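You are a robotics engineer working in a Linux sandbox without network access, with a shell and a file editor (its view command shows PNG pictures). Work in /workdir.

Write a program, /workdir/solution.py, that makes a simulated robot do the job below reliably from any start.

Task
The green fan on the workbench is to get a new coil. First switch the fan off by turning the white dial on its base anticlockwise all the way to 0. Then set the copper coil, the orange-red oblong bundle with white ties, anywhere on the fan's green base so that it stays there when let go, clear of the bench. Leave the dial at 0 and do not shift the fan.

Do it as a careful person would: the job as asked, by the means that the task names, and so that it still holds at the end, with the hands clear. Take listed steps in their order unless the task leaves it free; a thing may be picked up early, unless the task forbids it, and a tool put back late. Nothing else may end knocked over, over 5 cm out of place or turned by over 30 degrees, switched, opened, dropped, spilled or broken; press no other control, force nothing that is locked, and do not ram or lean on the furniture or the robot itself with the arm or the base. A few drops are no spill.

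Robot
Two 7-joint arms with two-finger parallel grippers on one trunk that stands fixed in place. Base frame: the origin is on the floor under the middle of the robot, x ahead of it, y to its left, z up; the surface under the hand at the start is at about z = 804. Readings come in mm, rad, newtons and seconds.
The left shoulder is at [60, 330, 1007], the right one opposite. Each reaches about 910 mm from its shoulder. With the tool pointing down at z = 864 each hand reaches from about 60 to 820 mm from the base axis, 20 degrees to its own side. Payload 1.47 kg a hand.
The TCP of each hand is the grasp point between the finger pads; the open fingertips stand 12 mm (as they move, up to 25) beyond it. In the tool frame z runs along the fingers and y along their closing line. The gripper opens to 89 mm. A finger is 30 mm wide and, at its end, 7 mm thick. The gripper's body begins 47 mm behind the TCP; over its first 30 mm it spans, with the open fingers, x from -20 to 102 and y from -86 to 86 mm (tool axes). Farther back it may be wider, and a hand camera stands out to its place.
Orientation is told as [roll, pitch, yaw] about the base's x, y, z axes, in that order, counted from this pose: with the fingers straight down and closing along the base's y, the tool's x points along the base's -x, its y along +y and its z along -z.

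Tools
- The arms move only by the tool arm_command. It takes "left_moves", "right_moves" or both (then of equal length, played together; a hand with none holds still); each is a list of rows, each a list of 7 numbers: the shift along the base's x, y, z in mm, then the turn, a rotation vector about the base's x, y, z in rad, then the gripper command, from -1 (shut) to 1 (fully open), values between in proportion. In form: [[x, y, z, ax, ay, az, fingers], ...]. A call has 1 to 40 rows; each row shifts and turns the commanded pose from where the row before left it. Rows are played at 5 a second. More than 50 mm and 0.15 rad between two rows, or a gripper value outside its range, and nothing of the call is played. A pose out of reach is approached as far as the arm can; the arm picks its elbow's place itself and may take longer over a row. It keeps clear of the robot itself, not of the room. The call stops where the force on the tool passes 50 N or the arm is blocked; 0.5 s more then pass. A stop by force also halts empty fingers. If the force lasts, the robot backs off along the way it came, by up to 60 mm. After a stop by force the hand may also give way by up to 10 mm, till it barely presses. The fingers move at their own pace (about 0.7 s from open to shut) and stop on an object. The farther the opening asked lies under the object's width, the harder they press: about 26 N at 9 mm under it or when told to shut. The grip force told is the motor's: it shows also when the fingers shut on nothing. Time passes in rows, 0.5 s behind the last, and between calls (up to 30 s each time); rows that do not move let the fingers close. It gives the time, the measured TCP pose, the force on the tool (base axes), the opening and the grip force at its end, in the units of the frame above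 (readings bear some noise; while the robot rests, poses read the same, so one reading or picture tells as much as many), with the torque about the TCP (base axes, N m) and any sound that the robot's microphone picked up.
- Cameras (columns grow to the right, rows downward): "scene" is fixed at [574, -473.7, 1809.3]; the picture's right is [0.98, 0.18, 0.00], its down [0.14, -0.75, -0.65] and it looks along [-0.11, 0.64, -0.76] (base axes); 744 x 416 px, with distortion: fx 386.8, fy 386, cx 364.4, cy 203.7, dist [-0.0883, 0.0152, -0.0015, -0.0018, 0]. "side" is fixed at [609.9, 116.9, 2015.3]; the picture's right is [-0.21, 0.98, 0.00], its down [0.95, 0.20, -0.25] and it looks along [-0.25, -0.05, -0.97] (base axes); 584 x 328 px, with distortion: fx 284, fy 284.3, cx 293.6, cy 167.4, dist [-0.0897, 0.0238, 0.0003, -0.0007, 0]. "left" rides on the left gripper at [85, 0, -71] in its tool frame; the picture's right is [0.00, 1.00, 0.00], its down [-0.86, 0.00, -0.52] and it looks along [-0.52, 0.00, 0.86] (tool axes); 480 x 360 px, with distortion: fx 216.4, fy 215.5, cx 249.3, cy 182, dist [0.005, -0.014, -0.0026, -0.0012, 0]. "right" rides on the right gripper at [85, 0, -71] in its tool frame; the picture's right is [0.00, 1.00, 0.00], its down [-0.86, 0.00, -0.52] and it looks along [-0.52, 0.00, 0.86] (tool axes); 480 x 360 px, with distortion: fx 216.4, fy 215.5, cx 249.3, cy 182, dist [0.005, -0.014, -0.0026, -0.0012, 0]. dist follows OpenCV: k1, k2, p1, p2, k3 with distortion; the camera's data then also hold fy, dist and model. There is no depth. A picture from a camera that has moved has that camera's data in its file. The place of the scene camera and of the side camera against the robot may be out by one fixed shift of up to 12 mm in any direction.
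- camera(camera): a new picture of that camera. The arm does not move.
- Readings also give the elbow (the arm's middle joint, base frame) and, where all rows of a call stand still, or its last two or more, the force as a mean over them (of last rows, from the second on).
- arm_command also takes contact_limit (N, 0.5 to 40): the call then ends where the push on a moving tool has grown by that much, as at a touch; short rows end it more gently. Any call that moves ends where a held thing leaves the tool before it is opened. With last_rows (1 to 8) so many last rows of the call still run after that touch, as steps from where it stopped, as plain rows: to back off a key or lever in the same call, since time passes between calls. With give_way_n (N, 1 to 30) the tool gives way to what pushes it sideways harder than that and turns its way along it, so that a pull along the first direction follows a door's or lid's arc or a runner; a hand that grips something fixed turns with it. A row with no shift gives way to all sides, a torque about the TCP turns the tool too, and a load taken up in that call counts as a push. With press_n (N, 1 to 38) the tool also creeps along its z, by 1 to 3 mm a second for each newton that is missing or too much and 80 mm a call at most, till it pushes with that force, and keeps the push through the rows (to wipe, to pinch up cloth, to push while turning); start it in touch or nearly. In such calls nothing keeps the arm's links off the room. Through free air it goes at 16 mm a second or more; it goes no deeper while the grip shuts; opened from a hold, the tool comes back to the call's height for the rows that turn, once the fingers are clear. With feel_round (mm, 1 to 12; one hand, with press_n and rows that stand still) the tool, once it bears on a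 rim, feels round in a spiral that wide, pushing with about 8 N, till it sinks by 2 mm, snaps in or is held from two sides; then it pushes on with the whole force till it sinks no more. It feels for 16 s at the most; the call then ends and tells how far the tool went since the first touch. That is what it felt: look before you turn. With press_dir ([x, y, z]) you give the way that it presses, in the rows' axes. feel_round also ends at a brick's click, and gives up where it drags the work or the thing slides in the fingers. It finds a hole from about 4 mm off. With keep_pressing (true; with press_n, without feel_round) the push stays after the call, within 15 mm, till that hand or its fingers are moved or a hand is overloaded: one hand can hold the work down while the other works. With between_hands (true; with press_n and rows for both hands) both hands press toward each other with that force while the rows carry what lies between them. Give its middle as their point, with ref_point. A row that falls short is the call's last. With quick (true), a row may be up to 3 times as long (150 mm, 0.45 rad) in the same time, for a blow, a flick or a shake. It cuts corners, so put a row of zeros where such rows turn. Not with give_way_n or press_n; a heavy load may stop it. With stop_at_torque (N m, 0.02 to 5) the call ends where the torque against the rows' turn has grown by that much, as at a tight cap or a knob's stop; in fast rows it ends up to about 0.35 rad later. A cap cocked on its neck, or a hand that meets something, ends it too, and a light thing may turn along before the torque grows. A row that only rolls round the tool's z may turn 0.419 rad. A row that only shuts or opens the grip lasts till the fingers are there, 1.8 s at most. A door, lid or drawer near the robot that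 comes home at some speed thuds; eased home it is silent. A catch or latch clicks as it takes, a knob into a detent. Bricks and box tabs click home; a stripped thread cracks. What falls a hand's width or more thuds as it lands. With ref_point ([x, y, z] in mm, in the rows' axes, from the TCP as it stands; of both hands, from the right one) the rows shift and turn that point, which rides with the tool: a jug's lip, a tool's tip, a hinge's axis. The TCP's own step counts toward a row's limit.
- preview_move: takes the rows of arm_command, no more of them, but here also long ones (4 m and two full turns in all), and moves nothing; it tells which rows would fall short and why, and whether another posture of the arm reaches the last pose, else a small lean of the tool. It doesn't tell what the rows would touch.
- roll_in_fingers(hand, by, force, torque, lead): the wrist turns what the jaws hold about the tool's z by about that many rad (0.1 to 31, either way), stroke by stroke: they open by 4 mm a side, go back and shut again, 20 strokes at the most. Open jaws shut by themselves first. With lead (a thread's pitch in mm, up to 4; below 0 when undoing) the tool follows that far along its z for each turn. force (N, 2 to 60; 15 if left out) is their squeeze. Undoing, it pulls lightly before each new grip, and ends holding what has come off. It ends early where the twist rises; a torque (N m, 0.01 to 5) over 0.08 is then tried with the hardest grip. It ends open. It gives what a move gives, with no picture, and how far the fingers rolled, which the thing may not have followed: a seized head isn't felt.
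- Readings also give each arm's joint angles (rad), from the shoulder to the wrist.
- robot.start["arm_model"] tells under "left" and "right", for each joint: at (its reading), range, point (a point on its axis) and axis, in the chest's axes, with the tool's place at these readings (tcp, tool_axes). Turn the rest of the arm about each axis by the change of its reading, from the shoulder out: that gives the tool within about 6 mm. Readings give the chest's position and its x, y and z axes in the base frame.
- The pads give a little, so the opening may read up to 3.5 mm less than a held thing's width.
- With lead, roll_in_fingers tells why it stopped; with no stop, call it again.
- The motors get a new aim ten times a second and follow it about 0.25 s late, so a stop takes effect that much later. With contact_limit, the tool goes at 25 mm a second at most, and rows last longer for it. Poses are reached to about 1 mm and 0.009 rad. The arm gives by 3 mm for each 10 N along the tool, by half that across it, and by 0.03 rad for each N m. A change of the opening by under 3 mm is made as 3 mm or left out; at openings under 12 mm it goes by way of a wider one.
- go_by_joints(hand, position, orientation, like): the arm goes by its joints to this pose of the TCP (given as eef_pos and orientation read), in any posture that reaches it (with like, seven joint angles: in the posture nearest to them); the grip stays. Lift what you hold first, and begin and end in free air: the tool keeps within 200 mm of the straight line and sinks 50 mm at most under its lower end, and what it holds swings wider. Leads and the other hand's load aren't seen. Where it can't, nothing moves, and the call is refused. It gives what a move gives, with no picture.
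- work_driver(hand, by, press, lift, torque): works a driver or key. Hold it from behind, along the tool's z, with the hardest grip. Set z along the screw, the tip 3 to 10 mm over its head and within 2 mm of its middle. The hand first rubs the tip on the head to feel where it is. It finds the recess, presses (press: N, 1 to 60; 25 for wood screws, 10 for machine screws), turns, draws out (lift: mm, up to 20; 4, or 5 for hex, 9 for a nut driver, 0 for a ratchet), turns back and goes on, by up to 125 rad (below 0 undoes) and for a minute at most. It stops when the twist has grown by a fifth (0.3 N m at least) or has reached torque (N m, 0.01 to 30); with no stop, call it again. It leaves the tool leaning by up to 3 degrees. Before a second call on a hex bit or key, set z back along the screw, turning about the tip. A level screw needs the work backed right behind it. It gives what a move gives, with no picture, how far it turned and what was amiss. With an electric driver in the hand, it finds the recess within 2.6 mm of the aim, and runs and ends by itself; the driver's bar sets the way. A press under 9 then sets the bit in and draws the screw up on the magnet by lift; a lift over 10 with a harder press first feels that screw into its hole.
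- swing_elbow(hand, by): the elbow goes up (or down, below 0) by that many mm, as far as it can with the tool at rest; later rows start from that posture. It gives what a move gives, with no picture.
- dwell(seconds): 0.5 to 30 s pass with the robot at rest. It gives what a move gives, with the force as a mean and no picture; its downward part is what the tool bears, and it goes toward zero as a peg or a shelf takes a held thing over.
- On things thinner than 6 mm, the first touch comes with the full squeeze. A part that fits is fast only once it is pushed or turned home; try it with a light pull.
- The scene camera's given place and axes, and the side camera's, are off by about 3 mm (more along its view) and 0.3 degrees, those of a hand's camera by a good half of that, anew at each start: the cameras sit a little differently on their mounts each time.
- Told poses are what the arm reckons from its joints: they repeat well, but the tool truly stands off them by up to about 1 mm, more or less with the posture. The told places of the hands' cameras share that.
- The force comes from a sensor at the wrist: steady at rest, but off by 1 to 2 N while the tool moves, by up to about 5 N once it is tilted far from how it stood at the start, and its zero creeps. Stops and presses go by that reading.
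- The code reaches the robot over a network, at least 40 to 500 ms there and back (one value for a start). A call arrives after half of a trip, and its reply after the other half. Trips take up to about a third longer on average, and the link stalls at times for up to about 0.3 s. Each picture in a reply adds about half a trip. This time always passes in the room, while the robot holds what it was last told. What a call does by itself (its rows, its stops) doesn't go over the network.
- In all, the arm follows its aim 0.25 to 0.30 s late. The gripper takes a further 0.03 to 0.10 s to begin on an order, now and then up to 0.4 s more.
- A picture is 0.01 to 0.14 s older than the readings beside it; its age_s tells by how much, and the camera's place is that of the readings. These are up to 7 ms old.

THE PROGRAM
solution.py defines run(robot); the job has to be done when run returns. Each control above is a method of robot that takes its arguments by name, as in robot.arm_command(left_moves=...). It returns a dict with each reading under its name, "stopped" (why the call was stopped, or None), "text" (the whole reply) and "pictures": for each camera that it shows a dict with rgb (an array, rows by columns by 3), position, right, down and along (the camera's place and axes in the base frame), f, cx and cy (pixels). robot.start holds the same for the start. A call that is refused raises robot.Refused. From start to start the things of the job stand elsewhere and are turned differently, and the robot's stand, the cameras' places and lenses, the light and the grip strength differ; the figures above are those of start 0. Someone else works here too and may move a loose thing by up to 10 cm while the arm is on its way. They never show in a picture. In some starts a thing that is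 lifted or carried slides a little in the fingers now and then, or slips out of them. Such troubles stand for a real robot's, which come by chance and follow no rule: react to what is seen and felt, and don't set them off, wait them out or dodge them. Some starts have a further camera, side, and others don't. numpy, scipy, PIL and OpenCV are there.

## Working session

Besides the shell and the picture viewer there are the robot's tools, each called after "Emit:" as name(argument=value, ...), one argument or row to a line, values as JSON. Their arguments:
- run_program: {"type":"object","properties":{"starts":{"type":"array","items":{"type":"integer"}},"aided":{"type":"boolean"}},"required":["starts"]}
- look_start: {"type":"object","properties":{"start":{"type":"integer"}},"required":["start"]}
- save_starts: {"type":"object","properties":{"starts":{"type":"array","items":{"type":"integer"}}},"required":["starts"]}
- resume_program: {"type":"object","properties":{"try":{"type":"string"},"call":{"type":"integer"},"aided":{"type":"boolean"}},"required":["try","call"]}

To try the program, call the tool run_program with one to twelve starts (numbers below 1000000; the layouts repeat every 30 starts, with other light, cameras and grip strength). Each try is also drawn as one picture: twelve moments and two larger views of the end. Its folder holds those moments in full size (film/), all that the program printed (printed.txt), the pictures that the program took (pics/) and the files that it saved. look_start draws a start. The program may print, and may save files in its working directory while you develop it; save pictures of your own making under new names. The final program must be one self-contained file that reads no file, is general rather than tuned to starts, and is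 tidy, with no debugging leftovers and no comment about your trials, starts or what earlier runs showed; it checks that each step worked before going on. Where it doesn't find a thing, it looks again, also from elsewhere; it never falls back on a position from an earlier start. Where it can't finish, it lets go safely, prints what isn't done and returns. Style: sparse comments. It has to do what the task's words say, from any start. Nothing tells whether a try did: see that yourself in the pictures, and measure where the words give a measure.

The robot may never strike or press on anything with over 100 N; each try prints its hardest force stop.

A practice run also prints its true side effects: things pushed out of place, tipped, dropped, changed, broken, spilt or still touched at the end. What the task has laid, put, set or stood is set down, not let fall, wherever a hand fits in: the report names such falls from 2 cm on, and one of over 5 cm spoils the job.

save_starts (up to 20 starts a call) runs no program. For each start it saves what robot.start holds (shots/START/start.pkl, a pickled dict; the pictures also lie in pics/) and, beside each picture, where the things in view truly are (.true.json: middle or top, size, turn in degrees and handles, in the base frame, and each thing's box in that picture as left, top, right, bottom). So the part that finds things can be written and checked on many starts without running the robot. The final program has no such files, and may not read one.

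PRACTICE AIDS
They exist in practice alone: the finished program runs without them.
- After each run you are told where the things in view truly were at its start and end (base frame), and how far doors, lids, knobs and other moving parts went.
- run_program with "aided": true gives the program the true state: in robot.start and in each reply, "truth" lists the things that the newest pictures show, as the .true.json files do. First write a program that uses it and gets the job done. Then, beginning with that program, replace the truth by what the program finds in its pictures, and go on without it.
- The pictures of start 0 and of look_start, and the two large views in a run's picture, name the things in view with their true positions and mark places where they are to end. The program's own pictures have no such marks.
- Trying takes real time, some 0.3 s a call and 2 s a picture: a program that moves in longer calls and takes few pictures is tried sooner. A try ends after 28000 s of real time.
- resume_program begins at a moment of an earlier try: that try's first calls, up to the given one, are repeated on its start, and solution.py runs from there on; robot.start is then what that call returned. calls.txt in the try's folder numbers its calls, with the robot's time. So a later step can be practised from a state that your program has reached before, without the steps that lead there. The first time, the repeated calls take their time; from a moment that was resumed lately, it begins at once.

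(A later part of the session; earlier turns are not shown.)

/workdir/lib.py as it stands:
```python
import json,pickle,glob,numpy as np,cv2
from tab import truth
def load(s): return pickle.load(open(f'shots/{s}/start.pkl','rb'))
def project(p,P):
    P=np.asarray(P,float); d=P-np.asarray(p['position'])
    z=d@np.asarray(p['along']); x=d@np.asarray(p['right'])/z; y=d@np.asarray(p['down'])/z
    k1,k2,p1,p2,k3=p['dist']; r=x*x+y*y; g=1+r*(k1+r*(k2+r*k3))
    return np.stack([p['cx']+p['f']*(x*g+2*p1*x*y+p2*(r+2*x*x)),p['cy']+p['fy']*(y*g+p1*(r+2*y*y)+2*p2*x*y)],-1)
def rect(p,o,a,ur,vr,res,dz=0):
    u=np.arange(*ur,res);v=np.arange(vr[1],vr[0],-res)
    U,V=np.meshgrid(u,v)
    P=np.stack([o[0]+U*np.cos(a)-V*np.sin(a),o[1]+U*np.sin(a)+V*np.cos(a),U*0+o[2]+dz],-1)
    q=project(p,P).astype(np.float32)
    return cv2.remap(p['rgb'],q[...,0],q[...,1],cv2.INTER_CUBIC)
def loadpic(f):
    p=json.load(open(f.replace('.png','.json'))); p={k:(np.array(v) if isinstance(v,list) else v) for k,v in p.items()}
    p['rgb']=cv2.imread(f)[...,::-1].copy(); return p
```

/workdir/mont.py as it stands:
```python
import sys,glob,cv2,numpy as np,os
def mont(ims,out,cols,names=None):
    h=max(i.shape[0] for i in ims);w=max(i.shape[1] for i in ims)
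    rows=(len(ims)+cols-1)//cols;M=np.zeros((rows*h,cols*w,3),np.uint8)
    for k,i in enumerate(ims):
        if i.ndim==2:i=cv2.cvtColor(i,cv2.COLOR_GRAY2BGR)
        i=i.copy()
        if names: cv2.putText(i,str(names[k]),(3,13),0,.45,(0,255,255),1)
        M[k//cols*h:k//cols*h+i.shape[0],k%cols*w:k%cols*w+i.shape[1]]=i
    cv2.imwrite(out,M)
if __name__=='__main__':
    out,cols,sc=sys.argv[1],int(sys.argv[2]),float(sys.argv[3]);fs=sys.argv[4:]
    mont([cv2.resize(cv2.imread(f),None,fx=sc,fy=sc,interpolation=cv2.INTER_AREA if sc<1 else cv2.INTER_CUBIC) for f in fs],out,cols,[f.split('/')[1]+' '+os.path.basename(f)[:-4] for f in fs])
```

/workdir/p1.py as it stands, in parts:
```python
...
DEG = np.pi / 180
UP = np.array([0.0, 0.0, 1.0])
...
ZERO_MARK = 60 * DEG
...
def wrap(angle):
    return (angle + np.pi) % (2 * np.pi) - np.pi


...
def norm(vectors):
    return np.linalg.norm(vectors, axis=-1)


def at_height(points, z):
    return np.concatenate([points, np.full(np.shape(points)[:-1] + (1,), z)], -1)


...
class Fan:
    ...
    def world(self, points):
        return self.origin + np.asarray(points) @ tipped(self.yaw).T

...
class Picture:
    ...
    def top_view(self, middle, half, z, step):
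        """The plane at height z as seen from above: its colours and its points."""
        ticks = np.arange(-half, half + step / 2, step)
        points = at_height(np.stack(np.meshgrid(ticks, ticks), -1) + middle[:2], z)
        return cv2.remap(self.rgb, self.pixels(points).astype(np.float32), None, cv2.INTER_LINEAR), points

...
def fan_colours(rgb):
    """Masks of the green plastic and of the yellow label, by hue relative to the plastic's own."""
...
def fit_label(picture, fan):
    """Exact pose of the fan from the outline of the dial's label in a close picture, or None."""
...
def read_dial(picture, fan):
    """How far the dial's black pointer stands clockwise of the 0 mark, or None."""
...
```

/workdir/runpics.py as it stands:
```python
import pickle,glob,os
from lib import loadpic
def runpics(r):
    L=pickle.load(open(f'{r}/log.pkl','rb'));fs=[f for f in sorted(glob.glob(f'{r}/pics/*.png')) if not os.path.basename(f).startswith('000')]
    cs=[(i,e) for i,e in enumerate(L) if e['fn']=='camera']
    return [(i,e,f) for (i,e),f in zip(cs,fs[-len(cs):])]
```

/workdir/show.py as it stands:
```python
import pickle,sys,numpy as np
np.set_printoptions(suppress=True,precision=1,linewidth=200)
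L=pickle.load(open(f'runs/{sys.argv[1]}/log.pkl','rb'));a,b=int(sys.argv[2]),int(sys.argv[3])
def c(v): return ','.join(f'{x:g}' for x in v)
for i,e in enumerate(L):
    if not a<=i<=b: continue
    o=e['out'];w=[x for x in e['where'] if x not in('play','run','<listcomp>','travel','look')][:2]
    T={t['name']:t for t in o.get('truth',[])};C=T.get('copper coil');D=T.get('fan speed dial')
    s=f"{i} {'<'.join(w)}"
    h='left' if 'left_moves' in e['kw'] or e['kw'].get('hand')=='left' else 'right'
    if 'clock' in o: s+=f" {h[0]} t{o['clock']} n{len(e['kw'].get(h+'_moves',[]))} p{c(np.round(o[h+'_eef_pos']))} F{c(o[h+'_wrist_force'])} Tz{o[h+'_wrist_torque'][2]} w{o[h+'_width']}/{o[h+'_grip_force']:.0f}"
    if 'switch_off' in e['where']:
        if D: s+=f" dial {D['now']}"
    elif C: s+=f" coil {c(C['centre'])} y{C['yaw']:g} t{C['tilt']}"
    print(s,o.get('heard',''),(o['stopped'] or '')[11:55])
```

Emit:
run_program(
  starts=[1,2,3,4,5,6,7,8,9,10,11,13],
  aided=true,
)

```text
start 1: the program ran to its end; ended at 86 s after 51 calls; force stops 0; side effects: none; picture: runs/010_start1/film.png
truly, at the start (base frame, mm): fan speed dial middle [621.0, 32.0, 875.0], turned to 80.0 degrees (shut 0.0, open 120.0); copper coil middle [367.0, -94.0, 826.0], turned 137.0 degrees; floor fan middle [673.0, 78.0, 1008.0], turned 107.0 degrees
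truly, at the end (base frame, mm): fan speed dial middle [621.0, 32.0, 875.0], turned to 0.0 degrees (shut 0.0, open 120.0); copper coil middle [669.0, 81.0, 884.0], turned -115.0 degrees; floor fan middle [673.0, 78.0, 1008.0], turned 107.0 degrees
truly, parts that move: fan speed dial turns from 0 (shut) to 120 (open) degrees: 80 at the start, 0 to 80 on the way, 0 at the end; left bench drawer slides from 0 (shut) to 320 (open) mm: 0 at the start, 0 to 0 on the way, 0 at the end; fan rotor turns from 0 (shut) to 360 (open) degrees: 87318 at the start, 87318 to 259748 on the way, 259748 at the end; fan head turns from 0 (shut) to -24 (open) degrees: -0.2 at the start, -0.2 to -0.2 on the way, -0.2 at the end; middle bench drawer slides from 0 (shut) to 320 (open) mm: 0 at the start, 0 to 0 on the way, 0 at the end
The dial is at 0.
The coil lies on the fan's base.

start 2: the program ran to its end; ended at 108 s after 54 calls; force stops 0; side effects: none; picture: runs/010_start2/film.png
truly, at the start (base frame, mm): fan speed dial middle [607.0, 127.0, 874.0], turned to 80.0 degrees (shut 0.0, open 120.0); copper coil middle [362.0, -21.0, 826.0], turned -172.0 degrees; floor fan middle [675.0, 144.0, 1007.0], turned 80.0 degrees
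truly, at the end (base frame, mm): fan speed dial middle [607.0, 127.0, 874.0], turned to 0.0 degrees (shut 0.0, open 120.0); copper coil middle [670.0, 150.0, 884.0], turned -143.0 degrees; floor fan middle [675.0, 144.0, 1007.0], turned 80.0 degrees
truly, parts that move: fan speed dial turns from 0 (shut) to 120 (open) degrees: 80 at the start, 0 to 80 on the way, 0 at the end; left bench drawer slides from 0 (shut) to 320 (open) mm: 0 at the start, 0 to 0 on the way, 0 at the end; fan rotor turns from 0 (shut) to 360 (open) degrees: 95803.3 at the start, 95803.3 to 314690 on the way, 314690 at the end; fan head turns from 0 (shut) to -24 (open) degrees: -0.2 at the start, -0.2 to -0.2 on the way, -0.2 at the end
The dial is at 0.
The coil lies on the fan's base.

start 3: the program ran to its end; ended at 95 s after 55 calls; force stops 0; side effects: none; picture: runs/010_start3/film.png
truly, at the start (base frame, mm): fan speed dial middle [518.0, 105.0, 869.0], turned to 80.0 degrees (shut 0.0, open 120.0); copper coil middle [450.0, -133.0, 820.0], turned -29.0 degrees; floor fan middle [580.0, 137.0, 1002.0], turned 93.0 degrees; fan rotor middle [681.0, 133.0, 1338.0], turned to 45308.4 degrees (shut 0.0, open 360.0)
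truly, at the end (base frame, mm): fan speed dial middle [518.0, 105.0, 869.0], turned to 0.0 degrees (shut 0.0, open 120.0); copper coil middle [578.0, 138.0, 878.0], turned 51.0 degrees; floor fan middle [580.0, 137.0, 1002.0], turned 93.0 degrees
truly, parts that move: fan speed dial turns from 0 (shut) to 120 (open) degrees: 80 at the start, 0 to 80 on the way, 0 at the end; fan rotor turns from 0 (shut) to 360 (open) degrees: 45308.4 at the start, 45308.4 to 273464 on the way, 273464 at the end; left bench drawer slides from 0 (shut) to 320 (open) mm: 0 at the start, 0 to 0 on the way, 0 at the end; fan head turns from 0 (shut) to -24 (open) degrees: -0.2 at the start, -0.2 to -0.2 on the way, -0.2 at the end
The dial is at 0.
The coil lies on the fan's base.

start 4: the program ran to its end; ended at 123 s after 75 calls; force stops 0; side effects: none; picture: runs/010_start4/film.png
truly, at the start (base frame, mm): fan speed dial middle [737.0, 81.0, 874.0], turned to 80.0 degrees (shut 0.0, open 120.0); copper coil middle [421.0, -9.0, 826.0], turned 115.0 degrees; floor fan middle [789.0, 127.0, 1007.0], turned 107.0 degrees
truly, at the end (base frame, mm): fan speed dial middle [737.0, 81.0, 874.0], turned to 0.0 degrees (shut 0.0, open 120.0); copper coil middle [788.0, 129.0, 884.0], turned 65.0 degrees; floor fan middle [789.0, 127.0, 1007.0], turned 107.0 degrees
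truly, parts that move: fan speed dial turns from 0 (shut) to 120 (open) degrees: 80 at the start, -0 to 80 on the way, 0 at the end; left bench drawer slides from 0 (shut) to 320 (open) mm: 0 at the start, 0 to 0 on the way, 0 at the end; fan head turns from 0 (shut) to -24 (open) degrees: -0.2 at the start, -0.2 to -0.2 on the way, -0.2 at the end; fan rotor turns from 0 (shut) to 360 (open) degrees: 256530 at the start, 256530 to 256530 on the way, 256530 at the end
Setback: the coil is not between the fingers
The dial is at 0.
The coil lies on the fan's base.

start 5: the program ran to its end; ended at 273 s after 184 calls; force stops 0; side effects: none; picture: runs/010_start5/film.png
truly, at the start (base frame, mm): fan speed dial middle [526.0, 159.0, 857.0], turned to 80.0 degrees (shut 0.0, open 120.0); copper coil middle [470.0, -137.0, 808.0], turned 166.0 degrees; floor fan middle [586.0, 195.0, 990.0], turned 96.0 degrees; fan rotor middle [687.0, 196.0, 1326.0], turned to 44646.3 degrees (shut 0.0, open 360.0)
truly, at the end (base frame, mm): fan speed dial middle [526.0, 159.0, 857.0], turned to 0.0 degrees (shut 0.0, open 120.0); copper coil middle [584.0, 198.0, 866.0], turned -126.0 degrees; floor fan middle [586.0, 195.0, 990.0], turned 96.0 degrees; fan rotor middle [687.0, 196.0, 1326.0], turned to 258719.0 degrees (shut 0.0, open 360.0)
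truly, parts that move: fan speed dial turns from 0 (shut) to 120 (open) degrees: 80 at the start, 0 to 80 on the way, 0 at the end; fan rotor turns from 0 (shut) to 360 (open) degrees: 44646.3 at the start, 44646.3 to 258719 on the way, 258719 at the end; left bench drawer slides from 0 (shut) to 320 (open) mm: 0 at the start, 0 to 0 on the way, 0 at the end; fan head turns from 0 (shut) to -24 (open) degrees: -0.2 at the start, -0.2 to -0.2 on the way, -0.2 at the end
Setback: the dial's pointer is not seen at 0
Setback: the dial's pointer is not seen at 0
Setback: the coil slid in the fingers
The dial is at 0.
The coil lies on the fan's base.

start 6: the program ran to its end; ended at 110 s after 56 calls; force stops 0; side effects: none; picture: runs/010_start6/film.png
truly, at the start (base frame, mm): fan speed dial middle [588.0, 228.0, 869.0], turned to 80.0 degrees (shut 0.0, open 120.0); copper coil middle [460.0, -3.0, 820.0], turned -73.0 degrees; floor fan middle [654.0, 250.0, 1002.0], turned 83.0 degrees
truly, at the end (base frame, mm): fan speed dial middle [588.0, 228.0, 869.0], turned to 0.0 degrees (shut 0.0, open 120.0); copper coil middle [651.0, 254.0, 878.0], turned -138.0 degrees; floor fan middle [654.0, 250.0, 1002.0], turned 83.0 degrees
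truly, parts that move: fan speed dial turns from 0 (shut) to 120 (open) degrees: 80 at the start, 0 to 80 on the way, 0 at the end; left bench drawer slides from 0 (shut) to 320 (open) mm: 0 at the start, 0 to 0 on the way, 0 at the end; fan rotor turns from 0 (shut) to 360 (open) degrees: 94960.8 at the start, 94960.8 to 305358 on the way, 305358 at the end; fan head turns from 0 (shut) to -24 (open) degrees: -0.2 at the start, -0.2 to -0.2 on the way, -0.2 at the end
The dial is at 0.
The coil lies on the fan's base.

start 7: the program ran to its end; ended at 181 s after 105 calls; force stops 0; side effects: none; picture: runs/010_start7/film.png
truly, at the start (base frame, mm): fan speed dial middle [659.0, 28.0, 861.0], turned to 80.0 degrees (shut 0.0, open 120.0); copper coil middle [359.0, -105.0, 813.0], turned 169.0 degrees; floor fan middle [720.0, 60.0, 994.0], turned 92.0 degrees
truly, at the end (base frame, mm): fan speed dial middle [659.0, 28.0, 861.0], turned to 0.0 degrees (shut 0.0, open 120.0); copper coil middle [719.0, 62.0, 871.0], turned -130.0 degrees; floor fan middle [720.0, 60.0, 994.0], turned 92.0 degrees
truly, parts that move: fan speed dial turns from 0 (shut) to 120 (open) degrees: 80 at the start, -0 to 80 on the way, 0 at the end; left bench drawer slides from 0 (shut) to 320 (open) mm: 0 at the start, 0 to 0 on the way, 0 at the end; fan rotor turns from 0 (shut) to 360 (open) degrees: 95021 at the start, 95021 to 282364 on the way, 282364 at the end; fan head turns from 0 (shut) to -24 (open) degrees: -0.2 at the start, -0.2 to -0.2 on the way, -0.2 at the end; middle bench drawer slides from 0 (shut) to 320 (open) mm: 0 at the start, 0 to 0 on the way, 0 at the end
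The dial is at 0.
The coil lies on the fan's base.

start 8: the program ran to its end; ended at 86 s after 54 calls; force stops 0; side effects: none; picture: runs/010_start8/film.png
truly, at the start (base frame, mm): fan speed dial middle [458.0, 122.0, 869.0], turned to 80.0 degrees (shut 0.0, open 120.0); copper coil middle [284.0, -109.0, 820.0], turned -137.0 degrees; floor fan middle [519.0, 156.0, 1002.0], turned 94.0 degrees; fan rotor middle [620.0, 154.0, 1337.0], turned to 45489.0 degrees (shut 0.0, open 360.0); fan head middle [661.0, 212.0, 1305.0], turned to -0.2 degrees (shut 0.0, open -24.0)
truly, at the end (base frame, mm): fan speed dial middle [458.0, 122.0, 869.0], turned to 0.0 degrees (shut 0.0, open 120.0); copper coil middle [516.0, 157.0, 878.0], turned -128.0 degrees; floor fan middle [519.0, 156.0, 1002.0], turned 94.0 degrees; fan rotor middle [620.0, 154.0, 1337.0], turned to 257729.5 degrees (shut 0.0, open 360.0); fan head middle [661.0, 212.0, 1305.0], turned to -0.2 degrees (shut 0.0, open -24.0)
truly, parts that move: fan speed dial turns from 0 (shut) to 120 (open) degrees: 80 at the start, 0 to 80 on the way, 0 at the end; fan rotor turns from 0 (shut) to 360 (open) degrees: 45489 at the start, 45489 to 257730 on the way, 257730 at the end; fan head turns from 0 (shut) to -24 (open) degrees: -0.2 at the start, -0.2 to -0.2 on the way, -0.2 at the end; left bench drawer slides from 0 (shut) to 320 (open) mm: 0 at the start, 0 to 0 on the way, 0 at the end; middle bench drawer slides from 0 (shut) to 320 (open) mm: 0 at the start, 0 to 0 on the way, 0 at the end
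The dial is at 0.
The coil lies on the fan's base.

start 9: the program ran to its end; ended at 83 s after 51 calls; force stops 0; side effects: none; picture: runs/010_start9/film.png
truly, at the start (base frame, mm): fan speed dial middle [480.0, 161.0, 868.0], turned to 80.0 degrees (shut 0.0, open 120.0); copper coil middle [388.0, -132.0, 819.0], turned 175.0 degrees; floor fan middle [531.0, 208.0, 1001.0], turned 107.0 degrees; fan rotor middle [630.0, 229.0, 1336.0], turned to 45970.5 degrees (shut 0.0, open 360.0); fan head middle [657.0, 295.0, 1304.0], turned to -0.2 degrees (shut 0.0, open -24.0)
truly, at the end (base frame, mm): fan speed dial middle [480.0, 161.0, 868.0], turned to 0.0 degrees (shut 0.0, open 120.0); copper coil middle [527.0, 210.0, 877.0], turned -115.0 degrees; floor fan middle [531.0, 208.0, 1001.0], turned 107.0 degrees; fan rotor middle [630.0, 229.0, 1336.0], turned to 255880.6 degrees (shut 0.0, open 360.0); fan head middle [657.0, 295.0, 1304.0], turned to -0.2 degrees (shut 0.0, open -24.0)
truly, parts that move: fan speed dial turns from 0 (shut) to 120 (open) degrees: 80 at the start, 0 to 80 on the way, 0 at the end; fan rotor turns from 0 (shut) to 360 (open) degrees: 45970.5 at the start, 45970.5 to 255881 on the way, 255881 at the end; fan head turns from 0 (shut) to -24 (open) degrees: -0.2 at the start, -0.2 to -0.2 on the way, -0.2 at the end; left bench drawer slides from 0 (shut) to 320 (open) mm: 0 at the start, 0 to 0 on the way, 0 at the end; middle bench drawer slides from 0 (shut) to 320 (open) mm: 0 at the start, 0 to 0 on the way, 0 at the end
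The dial is at 0.
The coil lies on the fan's base.

start 10: the program ran to its end; ended at 83 s after 54 calls; force stops 0; side effects: none; picture: runs/010_start10/film.png
truly, at the start (base frame, mm): fan speed dial middle [530.0, 121.0, 873.0], turned to 80.0 degrees (shut 0.0, open 120.0); copper coil middle [375.0, -98.0, 824.0], turned -1.0 degrees; floor fan middle [593.0, 150.0, 1006.0], turned 90.0 degrees; fan rotor middle [694.0, 142.0, 1341.0], turned to 44887.0 degrees (shut 0.0, open 360.0)
truly, at the end (base frame, mm): fan speed dial middle [530.0, 121.0, 873.0], turned to 0.0 degrees (shut 0.0, open 120.0); copper coil middle [589.0, 152.0, 882.0], turned 48.0 degrees; floor fan middle [593.0, 150.0, 1006.0], turned 90.0 degrees
truly, parts that move: fan speed dial turns from 0 (shut) to 120 (open) degrees: 80 at the start, 0 to 80 on the way, 0 at the end; fan rotor turns from 0 (shut) to 360 (open) degrees: 44887 at the start, 44887 to 252393 on the way, 252393 at the end; left bench drawer slides from 0 (shut) to 320 (open) mm: 0 at the start, 0 to 0 on the way, 0 at the end; fan head turns from 0 (shut) to -24 (open) degrees: -0.2 at the start, -0.2 to -0.2 on the way, -0.2 at the end
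The dial is at 0.
The coil lies on the fan's base.

start 11: the program ran to its end; ended at 101 s after 54 calls; force stops 0; side effects: none; picture: runs/010_start11/film.png
truly, at the start (base frame, mm): fan speed dial middle [542.0, 41.0, 865.0], turned to 80.0 degrees (shut 0.0, open 120.0); copper coil middle [295.0, -178.0, 817.0], turned -46.0 degrees; floor fan middle [607.0, 65.0, 998.0], turned 85.0 degrees; fan rotor middle [707.0, 48.0, 1334.0], turned to 44586.1 degrees (shut 0.0, open 360.0)
truly, at the end (base frame, mm): fan speed dial middle [542.0, 41.0, 865.0], turned to 0.0 degrees (shut 0.0, open 120.0); copper coil middle [603.0, 70.0, 875.0], turned 44.0 degrees; floor fan middle [607.0, 65.0, 998.0], turned 85.0 degrees
truly, parts that move: fan speed dial turns from 0 (shut) to 120 (open) degrees: 80 at the start, -0 to 80 on the way, 0 at the end; fan rotor turns from 0 (shut) to 360 (open) degrees: 44586.1 at the start, 44586.1 to 279244 on the way, 279244 at the end; left bench drawer slides from 0 (shut) to 320 (open) mm: 0 at the start, 0 to 0 on the way, 0 at the end; fan head turns from 0 (shut) to -24 (open) degrees: -0.2 at the start, -0.2 to -0.2 on the way, -0.2 at the end; middle bench drawer slides from 0 (shut) to 320 (open) mm: 0 at the start, 0 to 0 on the way, 0 at the end
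The dial is at 0.
The coil lies on the fan's base.

start 13: the program ran to its end; ended at 109 s after 56 calls; force stops 0; side effects: none; picture: runs/010_start13/film.png
truly, at the start (base frame, mm): fan speed dial middle [628.0, 16.0, 870.0], turned to 80.0 degrees (shut 0.0, open 120.0); copper coil middle [412.0, -194.0, 821.0], turned -105.0 degrees; floor fan middle [682.0, 60.0, 1003.0], turned 104.0 degrees
truly, at the end (base frame, mm): fan speed dial middle [628.0, 16.0, 870.0], turned to 0.0 degrees (shut 0.0, open 120.0); copper coil middle [678.0, 62.0, 879.0], turned -118.0 degrees; floor fan middle [682.0, 60.0, 1003.0], turned 104.0 degrees
truly, parts that move: fan speed dial turns from 0 (shut) to 120 (open) degrees: 80 at the start, -0 to 80 on the way, 0 at the end; left bench drawer slides from 0 (shut) to 320 (open) mm: 0 at the start, 0 to 0 on the way, 0 at the end; fan rotor turns from 0 (shut) to 360 (open) degrees: 121378 at the start, 121378 to 321087 on the way, 321087 at the end; fan head turns from 0 (shut) to -24 (open) degrees: -0.2 at the start, -0.2 to -0.2 on the way, -0.2 at the end
The dial is at 0.
The coil lies on the fan's base.
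```

```bash
cd /workdir && python3 audit.py '010*'; python3 show.py 010_start7 24 80 | grep -v "^[0-9]* search" | cut -c1-150; python3 - <<'E'
import sys;sys.path.insert(0,'/workdir')
from runpics import *
from p1 import *
from mont import mont
import cv2
ims=[];n=[]
for i,e,f in runpics('runs/010_start5'):
    if 'measure_fan' not in e['where']: continue
    p=Picture(loadpic(f));fan0=Fan(np.array(e['fan'][0]),e['fan'][1]);fan=fit_label(p,fan0)
    D=[t for t in e['out']['truth'] if t['name']=='fan speed dial'][0]
    s=fan and read_dial(p,fan)
    print(i,fan and np.round(fan.origin-D['pivot']+2*UP,1),s and round(s/DEG),D['now'])
    ims.append(cv2.imread(f));n.append(i)
mont(ims[:6],'v/a.png',3,n)
E
```

```text
010_start1 n52 t86 Fmax 3.4@37 |l Tz-0.04 err[0.4 1.9 0.5] d-0.0 |l Fz-2.1 rel[0. 0. 0.] tilt0>0 at[67.  -0.2 17.5]
010_start10 n55 t83 Fmax 3.0@42 |l Tz-0.07 err[-0.4 -0.4  0.1] d-0.0 |l Fz-2.1 rel[0. 0. 0.] tilt0>0 at[67.2 -0.3 17.9]
010_start11 n55 t101 Fmax 2.3@40 |l Tz-0.04 err[0.3 0.6 0.2] d-0.0 |l Fz-1.6 rel[0. 0. 0.] tilt0>0 at[67.   1.9 17.8]
010_start13 n57 t108 Fmax 2.8@42 |l Tz-0.06 err[-0.2  1.  -0.3] d-0.0 |l Fz-1.9 rel[0. 0. 0.] tilt0>0 at[67.4 -0.4 18.3]
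010_start2 n55 t108 Fmax 3.2@40 |l Tz-0.04 err[ 0.4  0.3 -0.4] d-0.0 |l Fz-1.7 rel[0. 0. 0.] tilt0>0 at[66.5  3.1 18.4]
010_start3 n56 t95 Fmax 3.1@42 |l Tz-0.06 err[ 0.4 -0.7 -0.6] d-0.0 |l Fz0.2 rel[ 0.  0. -1.] tilt0>0 at[68.4 -1.5 17.6]
010_start4 n76 t123 Fmax 2.9@63 |l Tz-0.04 err[ 0.2 -0.4 -0.5] d-0.0 |l Fz-1.1 rel[0. 0. 0.] tilt0>0 at[70.2 -1.5 18.5]
     ['the coil is not between the fingers']
010_start5 n185 t273 Fmax 3.2@123 |l Tz-0.04 err[ 1.1 -0.3 -0.3] d-0.0 |l Fz-1.2 rel[ 0.  0. -1.] tilt0>0 at[66.9  1.  17.3] |l Tz-0.08 err[ 1.  -0.1  0.1] d-0.0 |l Tz-0.05 err[1.3 0.  0.1] d-0.0 |l Tz-0.05 err[ 1.4 -0.1  0.1] d-0.0 |l Fz-1.5 rel[ 0.  0. -1.] tilt0>0 at[68.8  0.6 16.9]
     ["the dial's pointer is not seen at 0", "the dial's pointer is not seen at 0", 'the coil slid in the fingers']
010_start6 n57 t109 Fmax 3.4@42 |l Tz-0.03 err[ 1.1  0.5 -0.4] d-0.0 |l Fz-2.1 rel[ 0.  0. -1.] tilt0>0 at[66.9  1.  17.4]
010_start7 n106 t181 Fmax 3.7@39 |l Tz-0.06 err[-0.5 -0.4 -0.1] d-0.0 |l Fz-2.0 rel[0. 0. 0.] tilt0>0 at[67.5  1.8 18.1] |l Tz-0.02 err[-0.1 -0.8  0.3] d-0.0 |l Fz-1.3 rel[0. 0. 0.] tilt0>0 at[69.4  0.1 17.7]
010_start8 n55 t86 Fmax 4.5@39 |l Tz-0.04 err[ 0.4  1.1 -0.1] d-0.0 |l Fz-1.1 rel[0. 0. 0.] tilt0>0 at[66.8 -2.  18.1]
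010_start9 n52 t83 Fmax 3.3@37 |l Tz-0.04 err[-0.5  1.1 -0. ] d-0.0 |l Fz-2.2 rel[1. 0. 0.] tilt0>0 at[67.5  0.1 18. ]
24 measure_fan<switch_off dial -0.0  
25 move<overlook_fan l t48.8 n14 p553,31,983 F-0.2,0.1,-0.1 Tz0.02 w88.8/0 dial -0.0  
30 can_move<hover_over coil 359,-105,813 y169 t0  
31 move<hover_over l t54.7 n16 p365,-62,895 F0.2,0.3,-0.8 Tz0.02 w88.8/0 coil 359,-105,813 y169 t0  
32 measure_coil<reach_round_coil coil 359,-105,813 y169 t0  
33 grip<reach_round_coil l t56.5 n2 p365,-62,895 F0,0.4,-0.4 Tz0.03 w66.0/0 coil 359,-105,813 y169 t0  
34 feel<reach_round_coil l t61.2 n20 p359,-100,826 F0.5,0.2,-0.5 Tz-0.02 w66.0/0 coil 359,-105,813 y169 t0  
35 reach_round_coil<seat_coil coil 359,-105,813 y169 t0  
36 grip<lift_coil l t63.2 n2 p359,-100,826 F0.8,0.3,-0.5 Tz0.03 w48.0/28 coil 358,-105,813 y169 t0  
37 move<lift_coil l t64.6 n3 p359,-100,853 F0.1,0.4,-3.2 Tz0.01 w48.0/28 coil 358,-104,834 y168 t2  
38 lift_coil<seat_coil coil 358,-104,834 y168 t2  
39 move<lay_coil l t70.9 n26 p711,65,918 F-0.4,-0.2,-3.7 Tz0.03 w48.0/28 coil 716,62,899 y-130 t2  
40 feel<lay_coil l t74.7 n19 p711,66,890 F-0.2,0.1,-2.1 Tz0.02 w48.0/28 coil 716,63,872 y-130 t1  row 14 (left hand): the force on the tool ch
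41 feel<lay_coil l t77.8 n19 p712,66,889 F0.1,-0.1,-2 Tz0.01 w48.0/28 coil 716,63,871 y-130 t0  row 12 (left hand): the force on the tool ch
42 grip<lay_coil l t79.2 n2 p712,66,889 F-0.3,0,-0.7 Tz0.02 w60.4/0 coil 716,63,871 y-130 t0  
43 move<lay_coil l t81.2 n6 p684,89,950 F-0.7,0.3,-0.6 Tz0.03 w60.4/0 coil 716,63,871 y-130 t0  
44 grip<lay_coil l t82.8 n2 p684,89,950 F-0.6,0.2,-0.6 Tz0.03 w88.4/0 coil 716,63,871 y-130 t0  
45 move<overlook_fan l t90.2 n33 p552,29,982 F-0.4,0,0.4 Tz0.01 w88.4/0 coil 716,63,871 y-130 t0  
46 measure_fan<inspect coil 716,63,871 y-130 t0  
47 measure_coil<inspect coil 716,63,871 y-130 t0  
56 move<overlook_fan l t95.3 n1 p551,27,978 F-0.1,-0.3,0.3 Tz0.03 w88.4/0 dial 0.0  
57 raise_elbow<approach_dial l t96.4 n0 p551,27,979 F-0.3,-0.3,0.5 Tz0.03 w88.4/0 dial 0.0  
58 measure_fan<approach_dial dial 0.0  
59 move<centre_on_dial l t100.4 n14 p654,24,912 F-0.7,0.1,0.4 Tz0.01 w88.4/0 dial 0.0  
60 measure_fan<centre_on_dial dial 0.0  
61 move<centre_on_dial l t104.0 n12 p652,27,914 F-0.7,-0.1,-0.1 Tz0.02 w88.4/0 dial 0.0  
62 measure_fan<centre_on_dial dial 0.0  
63 move<switch_off l t107.1 n10 p653,26,913 F-0.4,-0.1,0.4 Tz0.02 w88.4/0 dial 0.0  
64 grip<switch_off l t109.0 n2 p652,25,913 F-0.4,0.3,0.4 Tz0.01 w20.4/0 dial 0.0  
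65 move<switch_off l t110.0 n1 p653,25,910 F-0.3,0.3,0.3 Tz0.02 w20.4/0 dial 0.0  
66 feel<switch_off l t114.9 n31 p657,27,888 F-0.8,-0.1,1.2 Tz0.0 w20.4/0 dial -0.0  row 21 (left hand): the force on the tool ch
67 move<switch_off l t115.9 n1 p656,26,890 F-0.3,-0.2,0 Tz0.02 w20.4/0 dial 0.0  
68 grip<switch_off l t117.3 n2 p656,26,891 F-0.2,-0.1,0.3 Tz0.01 w13.2/0 dial 0.0  
69 feel<switch_off l t118.7 n3 p656,26,891 F-0.2,-0.2,0.2 Tz0.02 w13.2/0 dial 0.0  
70 feel<switch_off l t123.9 n22 p655,25,890 F-1.7,0.6,0.6 Tz-0.02 w13.6/1 dial -0.0  
71 grip<switch_off l t125.3 n2 p655,25,890 F-0.5,0.1,0.5 Tz0.01 w21.6/0 dial 0.0  
72 move<switch_off l t126.5 n2 p652,24,921 F-0.5,0.2,0 Tz0.02 w21.6/0 dial 0.0  
73 grip<switch_off l t128.3 n2 p652,24,920 F-0.5,-0.1,-0.1 Tz0.02 w88.8/0 dial 0.0  
74 measure_fan<switch_off dial 0.0  
75 move<overlook_fan l t132.3 n14 p554,30,983 F-0.4,0,-0.2 Tz0.02 w88.8/0 dial 0.0  
80 can_move<hover_over coil 716,63,871 y-130 t0  
8 [ 4.7 -2.2 -6.4] 82 80.0
10 [ 3.5  1.9 -3.9] 81 80.0
12 [ 3.9 -1.5 -4.5] 81 80.0
24 [ 3.9  2.  -4.4] -2 -0.0
49 [ 4.7 -2.1 -5.8] None 0.0
61 [ 4.7 -2.3 -6.3] None 0.0
63 [ 3.4  1.6 -3.2] -4 0.0
65 [ 3.4 -1.4 -4.3] None 0.0
77 [ 5.6 -8.1 27.4] None 0.0
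79 [ 4.3 -1.8 -6. ] None 0.0
86 [ 4.4 -2.  -6.2] None 0.0
88 [ 3.8  1.5 -3.1] -3 0.0
90 [ 3.5 -1.4 -4.2] None 0.0
102 [ 3.5  1.5 -3.6] -3 0.0
104 [ 4.4 -2.  -5.8] None 0.0
111 [ 4.7 -2.2 -6.1] None 0.0
113 [ 3.6  1.4 -3.2] -3 0.0
115 [ 3.6 -1.2 -4.5] None 0.0
127 [ 3.7  1.7 -3.4] -3 0.0
151 [ 4.4 -2.  -6. ] None 0.0
178 [ 4.6 -2.2 -6.2] None 0.0
```

View /workdir/v/a.png

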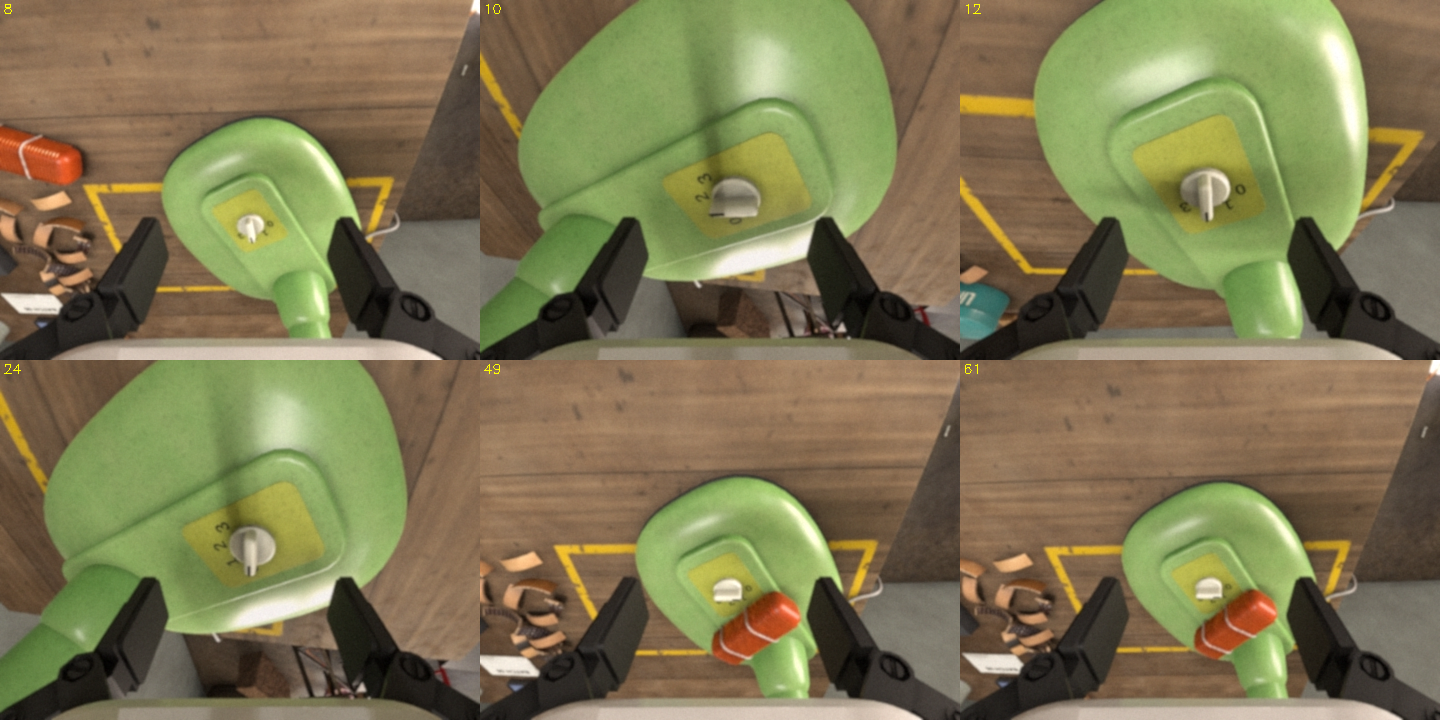

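```bash
cd /workdir && cat > t5.py <<'E'
import sys
from runpics import *
from p1 import *
from mont import mont
np.set_printoptions(suppress=True,precision=1,linewidth=170)
def rd(picture,fan,h,R):
    rgb, points = picture.top_view(fan.origin, 14, fan.origin[2] + h, 0.5)
    gy, gx = np.gradient(cv2.GaussianBlur(rgb.mean(-1),(0,0),1.0))
    w=np.clip(1-(norm(points[..., :2] - fan.origin[:2])/R)**2,0,1)
    e=(gx+1j*gy)**2*w
    return ZERO_MARK-wrap(np.angle(-e.sum())-2*fan.yaw)/2, abs(e.sum())/abs(e).sum()
import os
D=[]
for r in sorted(glob.glob('runs/00[89]*')+glob.glob('runs/01*')):
  for i,e,f in runpics(r):
    if 'measure_fan' not in e['where'] or 'truth' not in e['out']: continue
    p=Picture(loadpic(f));fan0=Fan(np.array(e['fan'][0]),e['fan'][1]);fan=fit_label(p,fan0)
    d=[t for t in e['out']['truth'] if t['name']=='fan speed dial'][0]
    if fan is None: print('nofit',r,i);continue
    err=fan.origin-d['pivot']+2*UP
    if norm(err)>11: print('bad',r,i,err);continue
    D.append((r,i,p,fan,d['now'],e['where'][2]))
for h in (15,18,21):
  for R in (9,11,13):
    E=np.array([[rd(p,fan,h,R)[0]/DEG-now,rd(p,fan,h,R)[1]] for r,i,p,fan,now,w in D])
    print(h,R,len(E),'mean %.1f sd %.1f max %.1f'%(E[:,0].mean(),E[:,0].std(),abs(E[:,0]).max()),'coh min %.2f'%E[:,1].min(),[(w[:6],round(abs(E[[d[5]==w for d in D],0]).max(),1)) for w in sorted({d[5] for d in D})])
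E=np.array([(read_dial(p,fan) or 9)/DEG-now for r,i,p,fan,now,w in D]);print('old',(abs(E)>8).sum(),np.median(abs(E)))
E
python3 t5.py
```

```text
bad runs/008_start51 8 [  5.   -2.1 -10.8]
bad runs/010_start5 77 [ 5.6 -8.1 27.4]
15 9 126 mean -3.0 sd 4.1 max 15.1 coh min 0.49 [('approa', np.float64(8.3)), ('centre', np.float64(15.1)), ('inspec', np.float64(13.5)), ('switch', np.float64(6.2))]
15 11 126 mean -3.6 sd 4.5 max 16.4 coh min 0.53 [('approa', np.float64(12.3)), ('centre', np.float64(9.9)), ('inspec', np.float64(16.4)), ('switch', np.float64(9.2))]
15 13 126 mean -3.6 sd 4.2 max 15.0 coh min 0.35 [('approa', np.float64(15.0)), ('centre', np.float64(6.3)), ('inspec', np.float64(14.4)), ('switch', np.float64(9.4))]
18 9 126 mean -4.9 sd 5.8 max 22.5 coh min 0.41 [('approa', np.float64(19.5)), ('centre', np.float64(8.9)), ('inspec', np.float64(22.5)), ('switch', np.float64(12.3))]
18 11 126 mean -4.3 sd 4.7 max 19.2 coh min 0.36 [('approa', np.float64(17.8)), ('centre', np.float64(6.7)), ('inspec', np.float64(19.2)), ('switch', np.float64(11.1))]
18 13 126 mean -3.3 sd 3.9 max 15.2 coh min 0.37 [('approa', np.float64(14.2)), ('centre', np.float64(5.7)), ('inspec', np.float64(15.2)), ('switch', np.float64(9.5))]
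21 9 126 mean -5.3 sd 6.0 max 27.0 coh min 0.30 [('approa', np.float64(21.4)), ('centre', np.float64(8.4)), ('inspec', np.float64(27.0)), ('switch', np.float64(13.9))]
21 11 126 mean -4.0 sd 4.8 max 20.8 coh min 0.31 [('approa', np.float64(16.8)), ('centre', np.float64(6.7)), ('inspec', np.float64(20.8)), ('switch', np.float64(11.6))]
21 13 126 mean -3.1 sd 3.9 max 16.0 coh min 0.34 [('approa', np.float64(13.4)), ('centre', np.float64(5.5)), ('inspec', np.float64(16.0)), ('switch', np.float64(9.5))]
old 17 2.0000000000000027
```

```bash
cd /workdir && python3 - <<'E'
s=open('t5.py').read()
a=s.index('for h in (15');s=s[:a]+'''
def rd2(picture,fan,h,L,W):
    angles = np.arange(-90, 90, 1.0) * DEG
    grid = at_height(np.stack(np.meshgrid(np.arange(-L, L+.1), np.arange(-W, W+.1)), -1), h)
    pixels = picture.pixels(np.array([Fan(fan.origin, fan.yaw + angle).world(grid) for angle in angles]))
    g = map_coordinates(picture.rgb.mean(-1), [pixels[..., 1], pixels[..., 0]])
    e=np.diff(g,axis=1)
    sc=(np.median(e,-1)**2).sum(-1) if MED else (e.mean(-1)**2).sum(-1)/(e**2).mean(-1).sum(-1)
    return ZERO_MARK-angles[sc.argmax()],sc.max()
for MED in (0,1):
 for h in (12,16):
  for L,W in ((8,8),(11,7),(13,7),(11,10),(14,10)):
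    E=np.array([np.array(rd2(p,fan,h,L,W))/[DEG,1]-[now,0] for r,i,p,fan,now,w in D])
    print(MED,h,L,W,'mean %.1f sd %.1f min %.0f max %.0f'%(E[:,0].mean(),E[:,0].std(),E[:,0].min(),E[:,0].max()),'coh min %.2f'%E[:,1].min(),[(w[:3],int(abs(E[[d[5]==w for d in D],0]).max())) for w in sorted({d[5] for d in D})])
'''
open('t5.py','w').write(s)
E
python3 t5.py
```

```text
bad runs/008_start51 8 [  5.   -2.1 -10.8]
bad runs/010_start5 77 [ 5.6 -8.1 27.4]
0 12 8 8 mean -1.3 sd 3.6 min -13 max 8 coh min 0.49 [('app', 9), ('cen', 5), ('ins', 13), ('swi', 8)]
0 12 11 7 mean -0.2 sd 3.7 min -6 max 13 coh min 0.51 [('app', 6), ('cen', 12), ('ins', 5), ('swi', 5)]
0 12 13 7 mean -0.1 sd 3.5 min -8 max 11 coh min 0.43 [('app', 8), ('cen', 10), ('ins', 5), ('swi', 4)]
0 12 11 10 mean -2.0 sd 5.2 min -13 max 18 coh min 0.43 [('app', 10), ('cen', 18), ('ins', 13), ('swi', 7)]
0 12 14 10 mean -1.7 sd 4.7 min -14 max 15 coh min 0.29 [('app', 14), ('cen', 14), ('ins', 12), ('swi', 6)]
0 16 8 8 mean -4.4 sd 9.9 min -44 max 28 coh min 0.38 [('app', 44), ('cen', 28), ('ins', 29), ('swi', 11)]
0 16 11 7 mean -2.3 sd 6.1 min -19 max 20 coh min 0.38 [('app', 19), ('cen', 19), ('ins', 14), ('swi', 8)]
0 16 13 7 mean -1.9 sd 5.5 min -17 max 15 coh min 0.28 [('app', 17), ('cen', 14), ('ins', 13), ('swi', 8)]
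0 16 11 10 mean -3.1 sd 7.1 min -43 max 8 coh min 0.32 [('app', 43), ('cen', 3), ('ins', 15), ('swi', 9)]
0 16 14 10 mean -2.2 sd 8.6 min -33 max 65 coh min 0.23 [('app', 64), ('cen', 10), ('ins', 13), ('swi', 7)]
1 12 8 8 mean -0.6 sd 3.7 min -13 max 7 coh min 0.01 [('app', 13), ('cen', 8), ('ins', 12), ('swi', 12)]
1 12 11 7 mean 0.5 sd 3.3 min -16 max 13 coh min 0.01 [('app', 4), ('cen', 12), ('ins', 16), ('swi', 7)]
1 12 13 7 mean -0.1 sd 2.9 min -16 max 12 coh min 0.01 [('app', 4), ('cen', 12), ('ins', 16), ('swi', 7)]
1 12 11 10 mean -2.4 sd 6.1 min -16 max 19 coh min 0.01 [('app', 12), ('cen', 19), ('ins', 16), ('swi', 10)]
1 12 14 10 mean -2.0 sd 4.7 min -11 max 12 coh min 0.01 [('app', 8), ('cen', 12), ('ins', 11), ('swi', 7)]
1 16 8 8 mean -4.9 sd 11.6 min -45 max 31 coh min 0.01 [('app', 45), ('cen', 30), ('ins', 29), ('swi', 13)]
1 16 11 7 mean -2.9 sd 6.4 min -20 max 17 coh min 0.01 [('app', 20), ('cen', 17), ('ins', 16), ('swi', 11)]
1 16 13 7 mean -2.3 sd 5.9 min -20 max 17 coh min 0.01 [('app', 20), ('cen', 17), ('ins', 14), ('swi', 9)]
1 16 11 10 mean -2.6 sd 7.1 min -42 max 10 coh min 0.02 [('app', 42), ('cen', 8), ('ins', 15), ('swi', 8)]
1 16 14 10 mean -2.7 sd 7.3 min -37 max 26 coh min 0.02 [('app', 37), ('cen', 21), ('ins', 14), ('swi', 7)]
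```

```bash
cd /workdir && python3 - <<'E'
from runpics import *
from p1 import *
from mont import mont
import cv2
ims=[];n=[]
for r,I in (('runs/010_start5',(77,102)),('runs/008_start51',(8,))):
 for i,e,f in runpics(r):
    if i not in I: continue
    p=Picture(loadpic(f));fan=Fan(np.array(e['fan'][0]),e['fan'][1])
    rgb,pts=p.top_view(fan.origin,85,fan.origin[2],.5)
    g,y=fan_colours(cv2.GaussianBlur(rgb,(0,0),1.5))
    im=np.uint8(rgb[...,::-1]*255).copy();cv2.drawContours(im,cv2.findContours(np.uint8(y),1,1)[0],-1,(255,0,0),1)
    ims.append(im);n.append(i)
mont(ims,'v/a.png',3,n)
E
```

```text
(no output)
```

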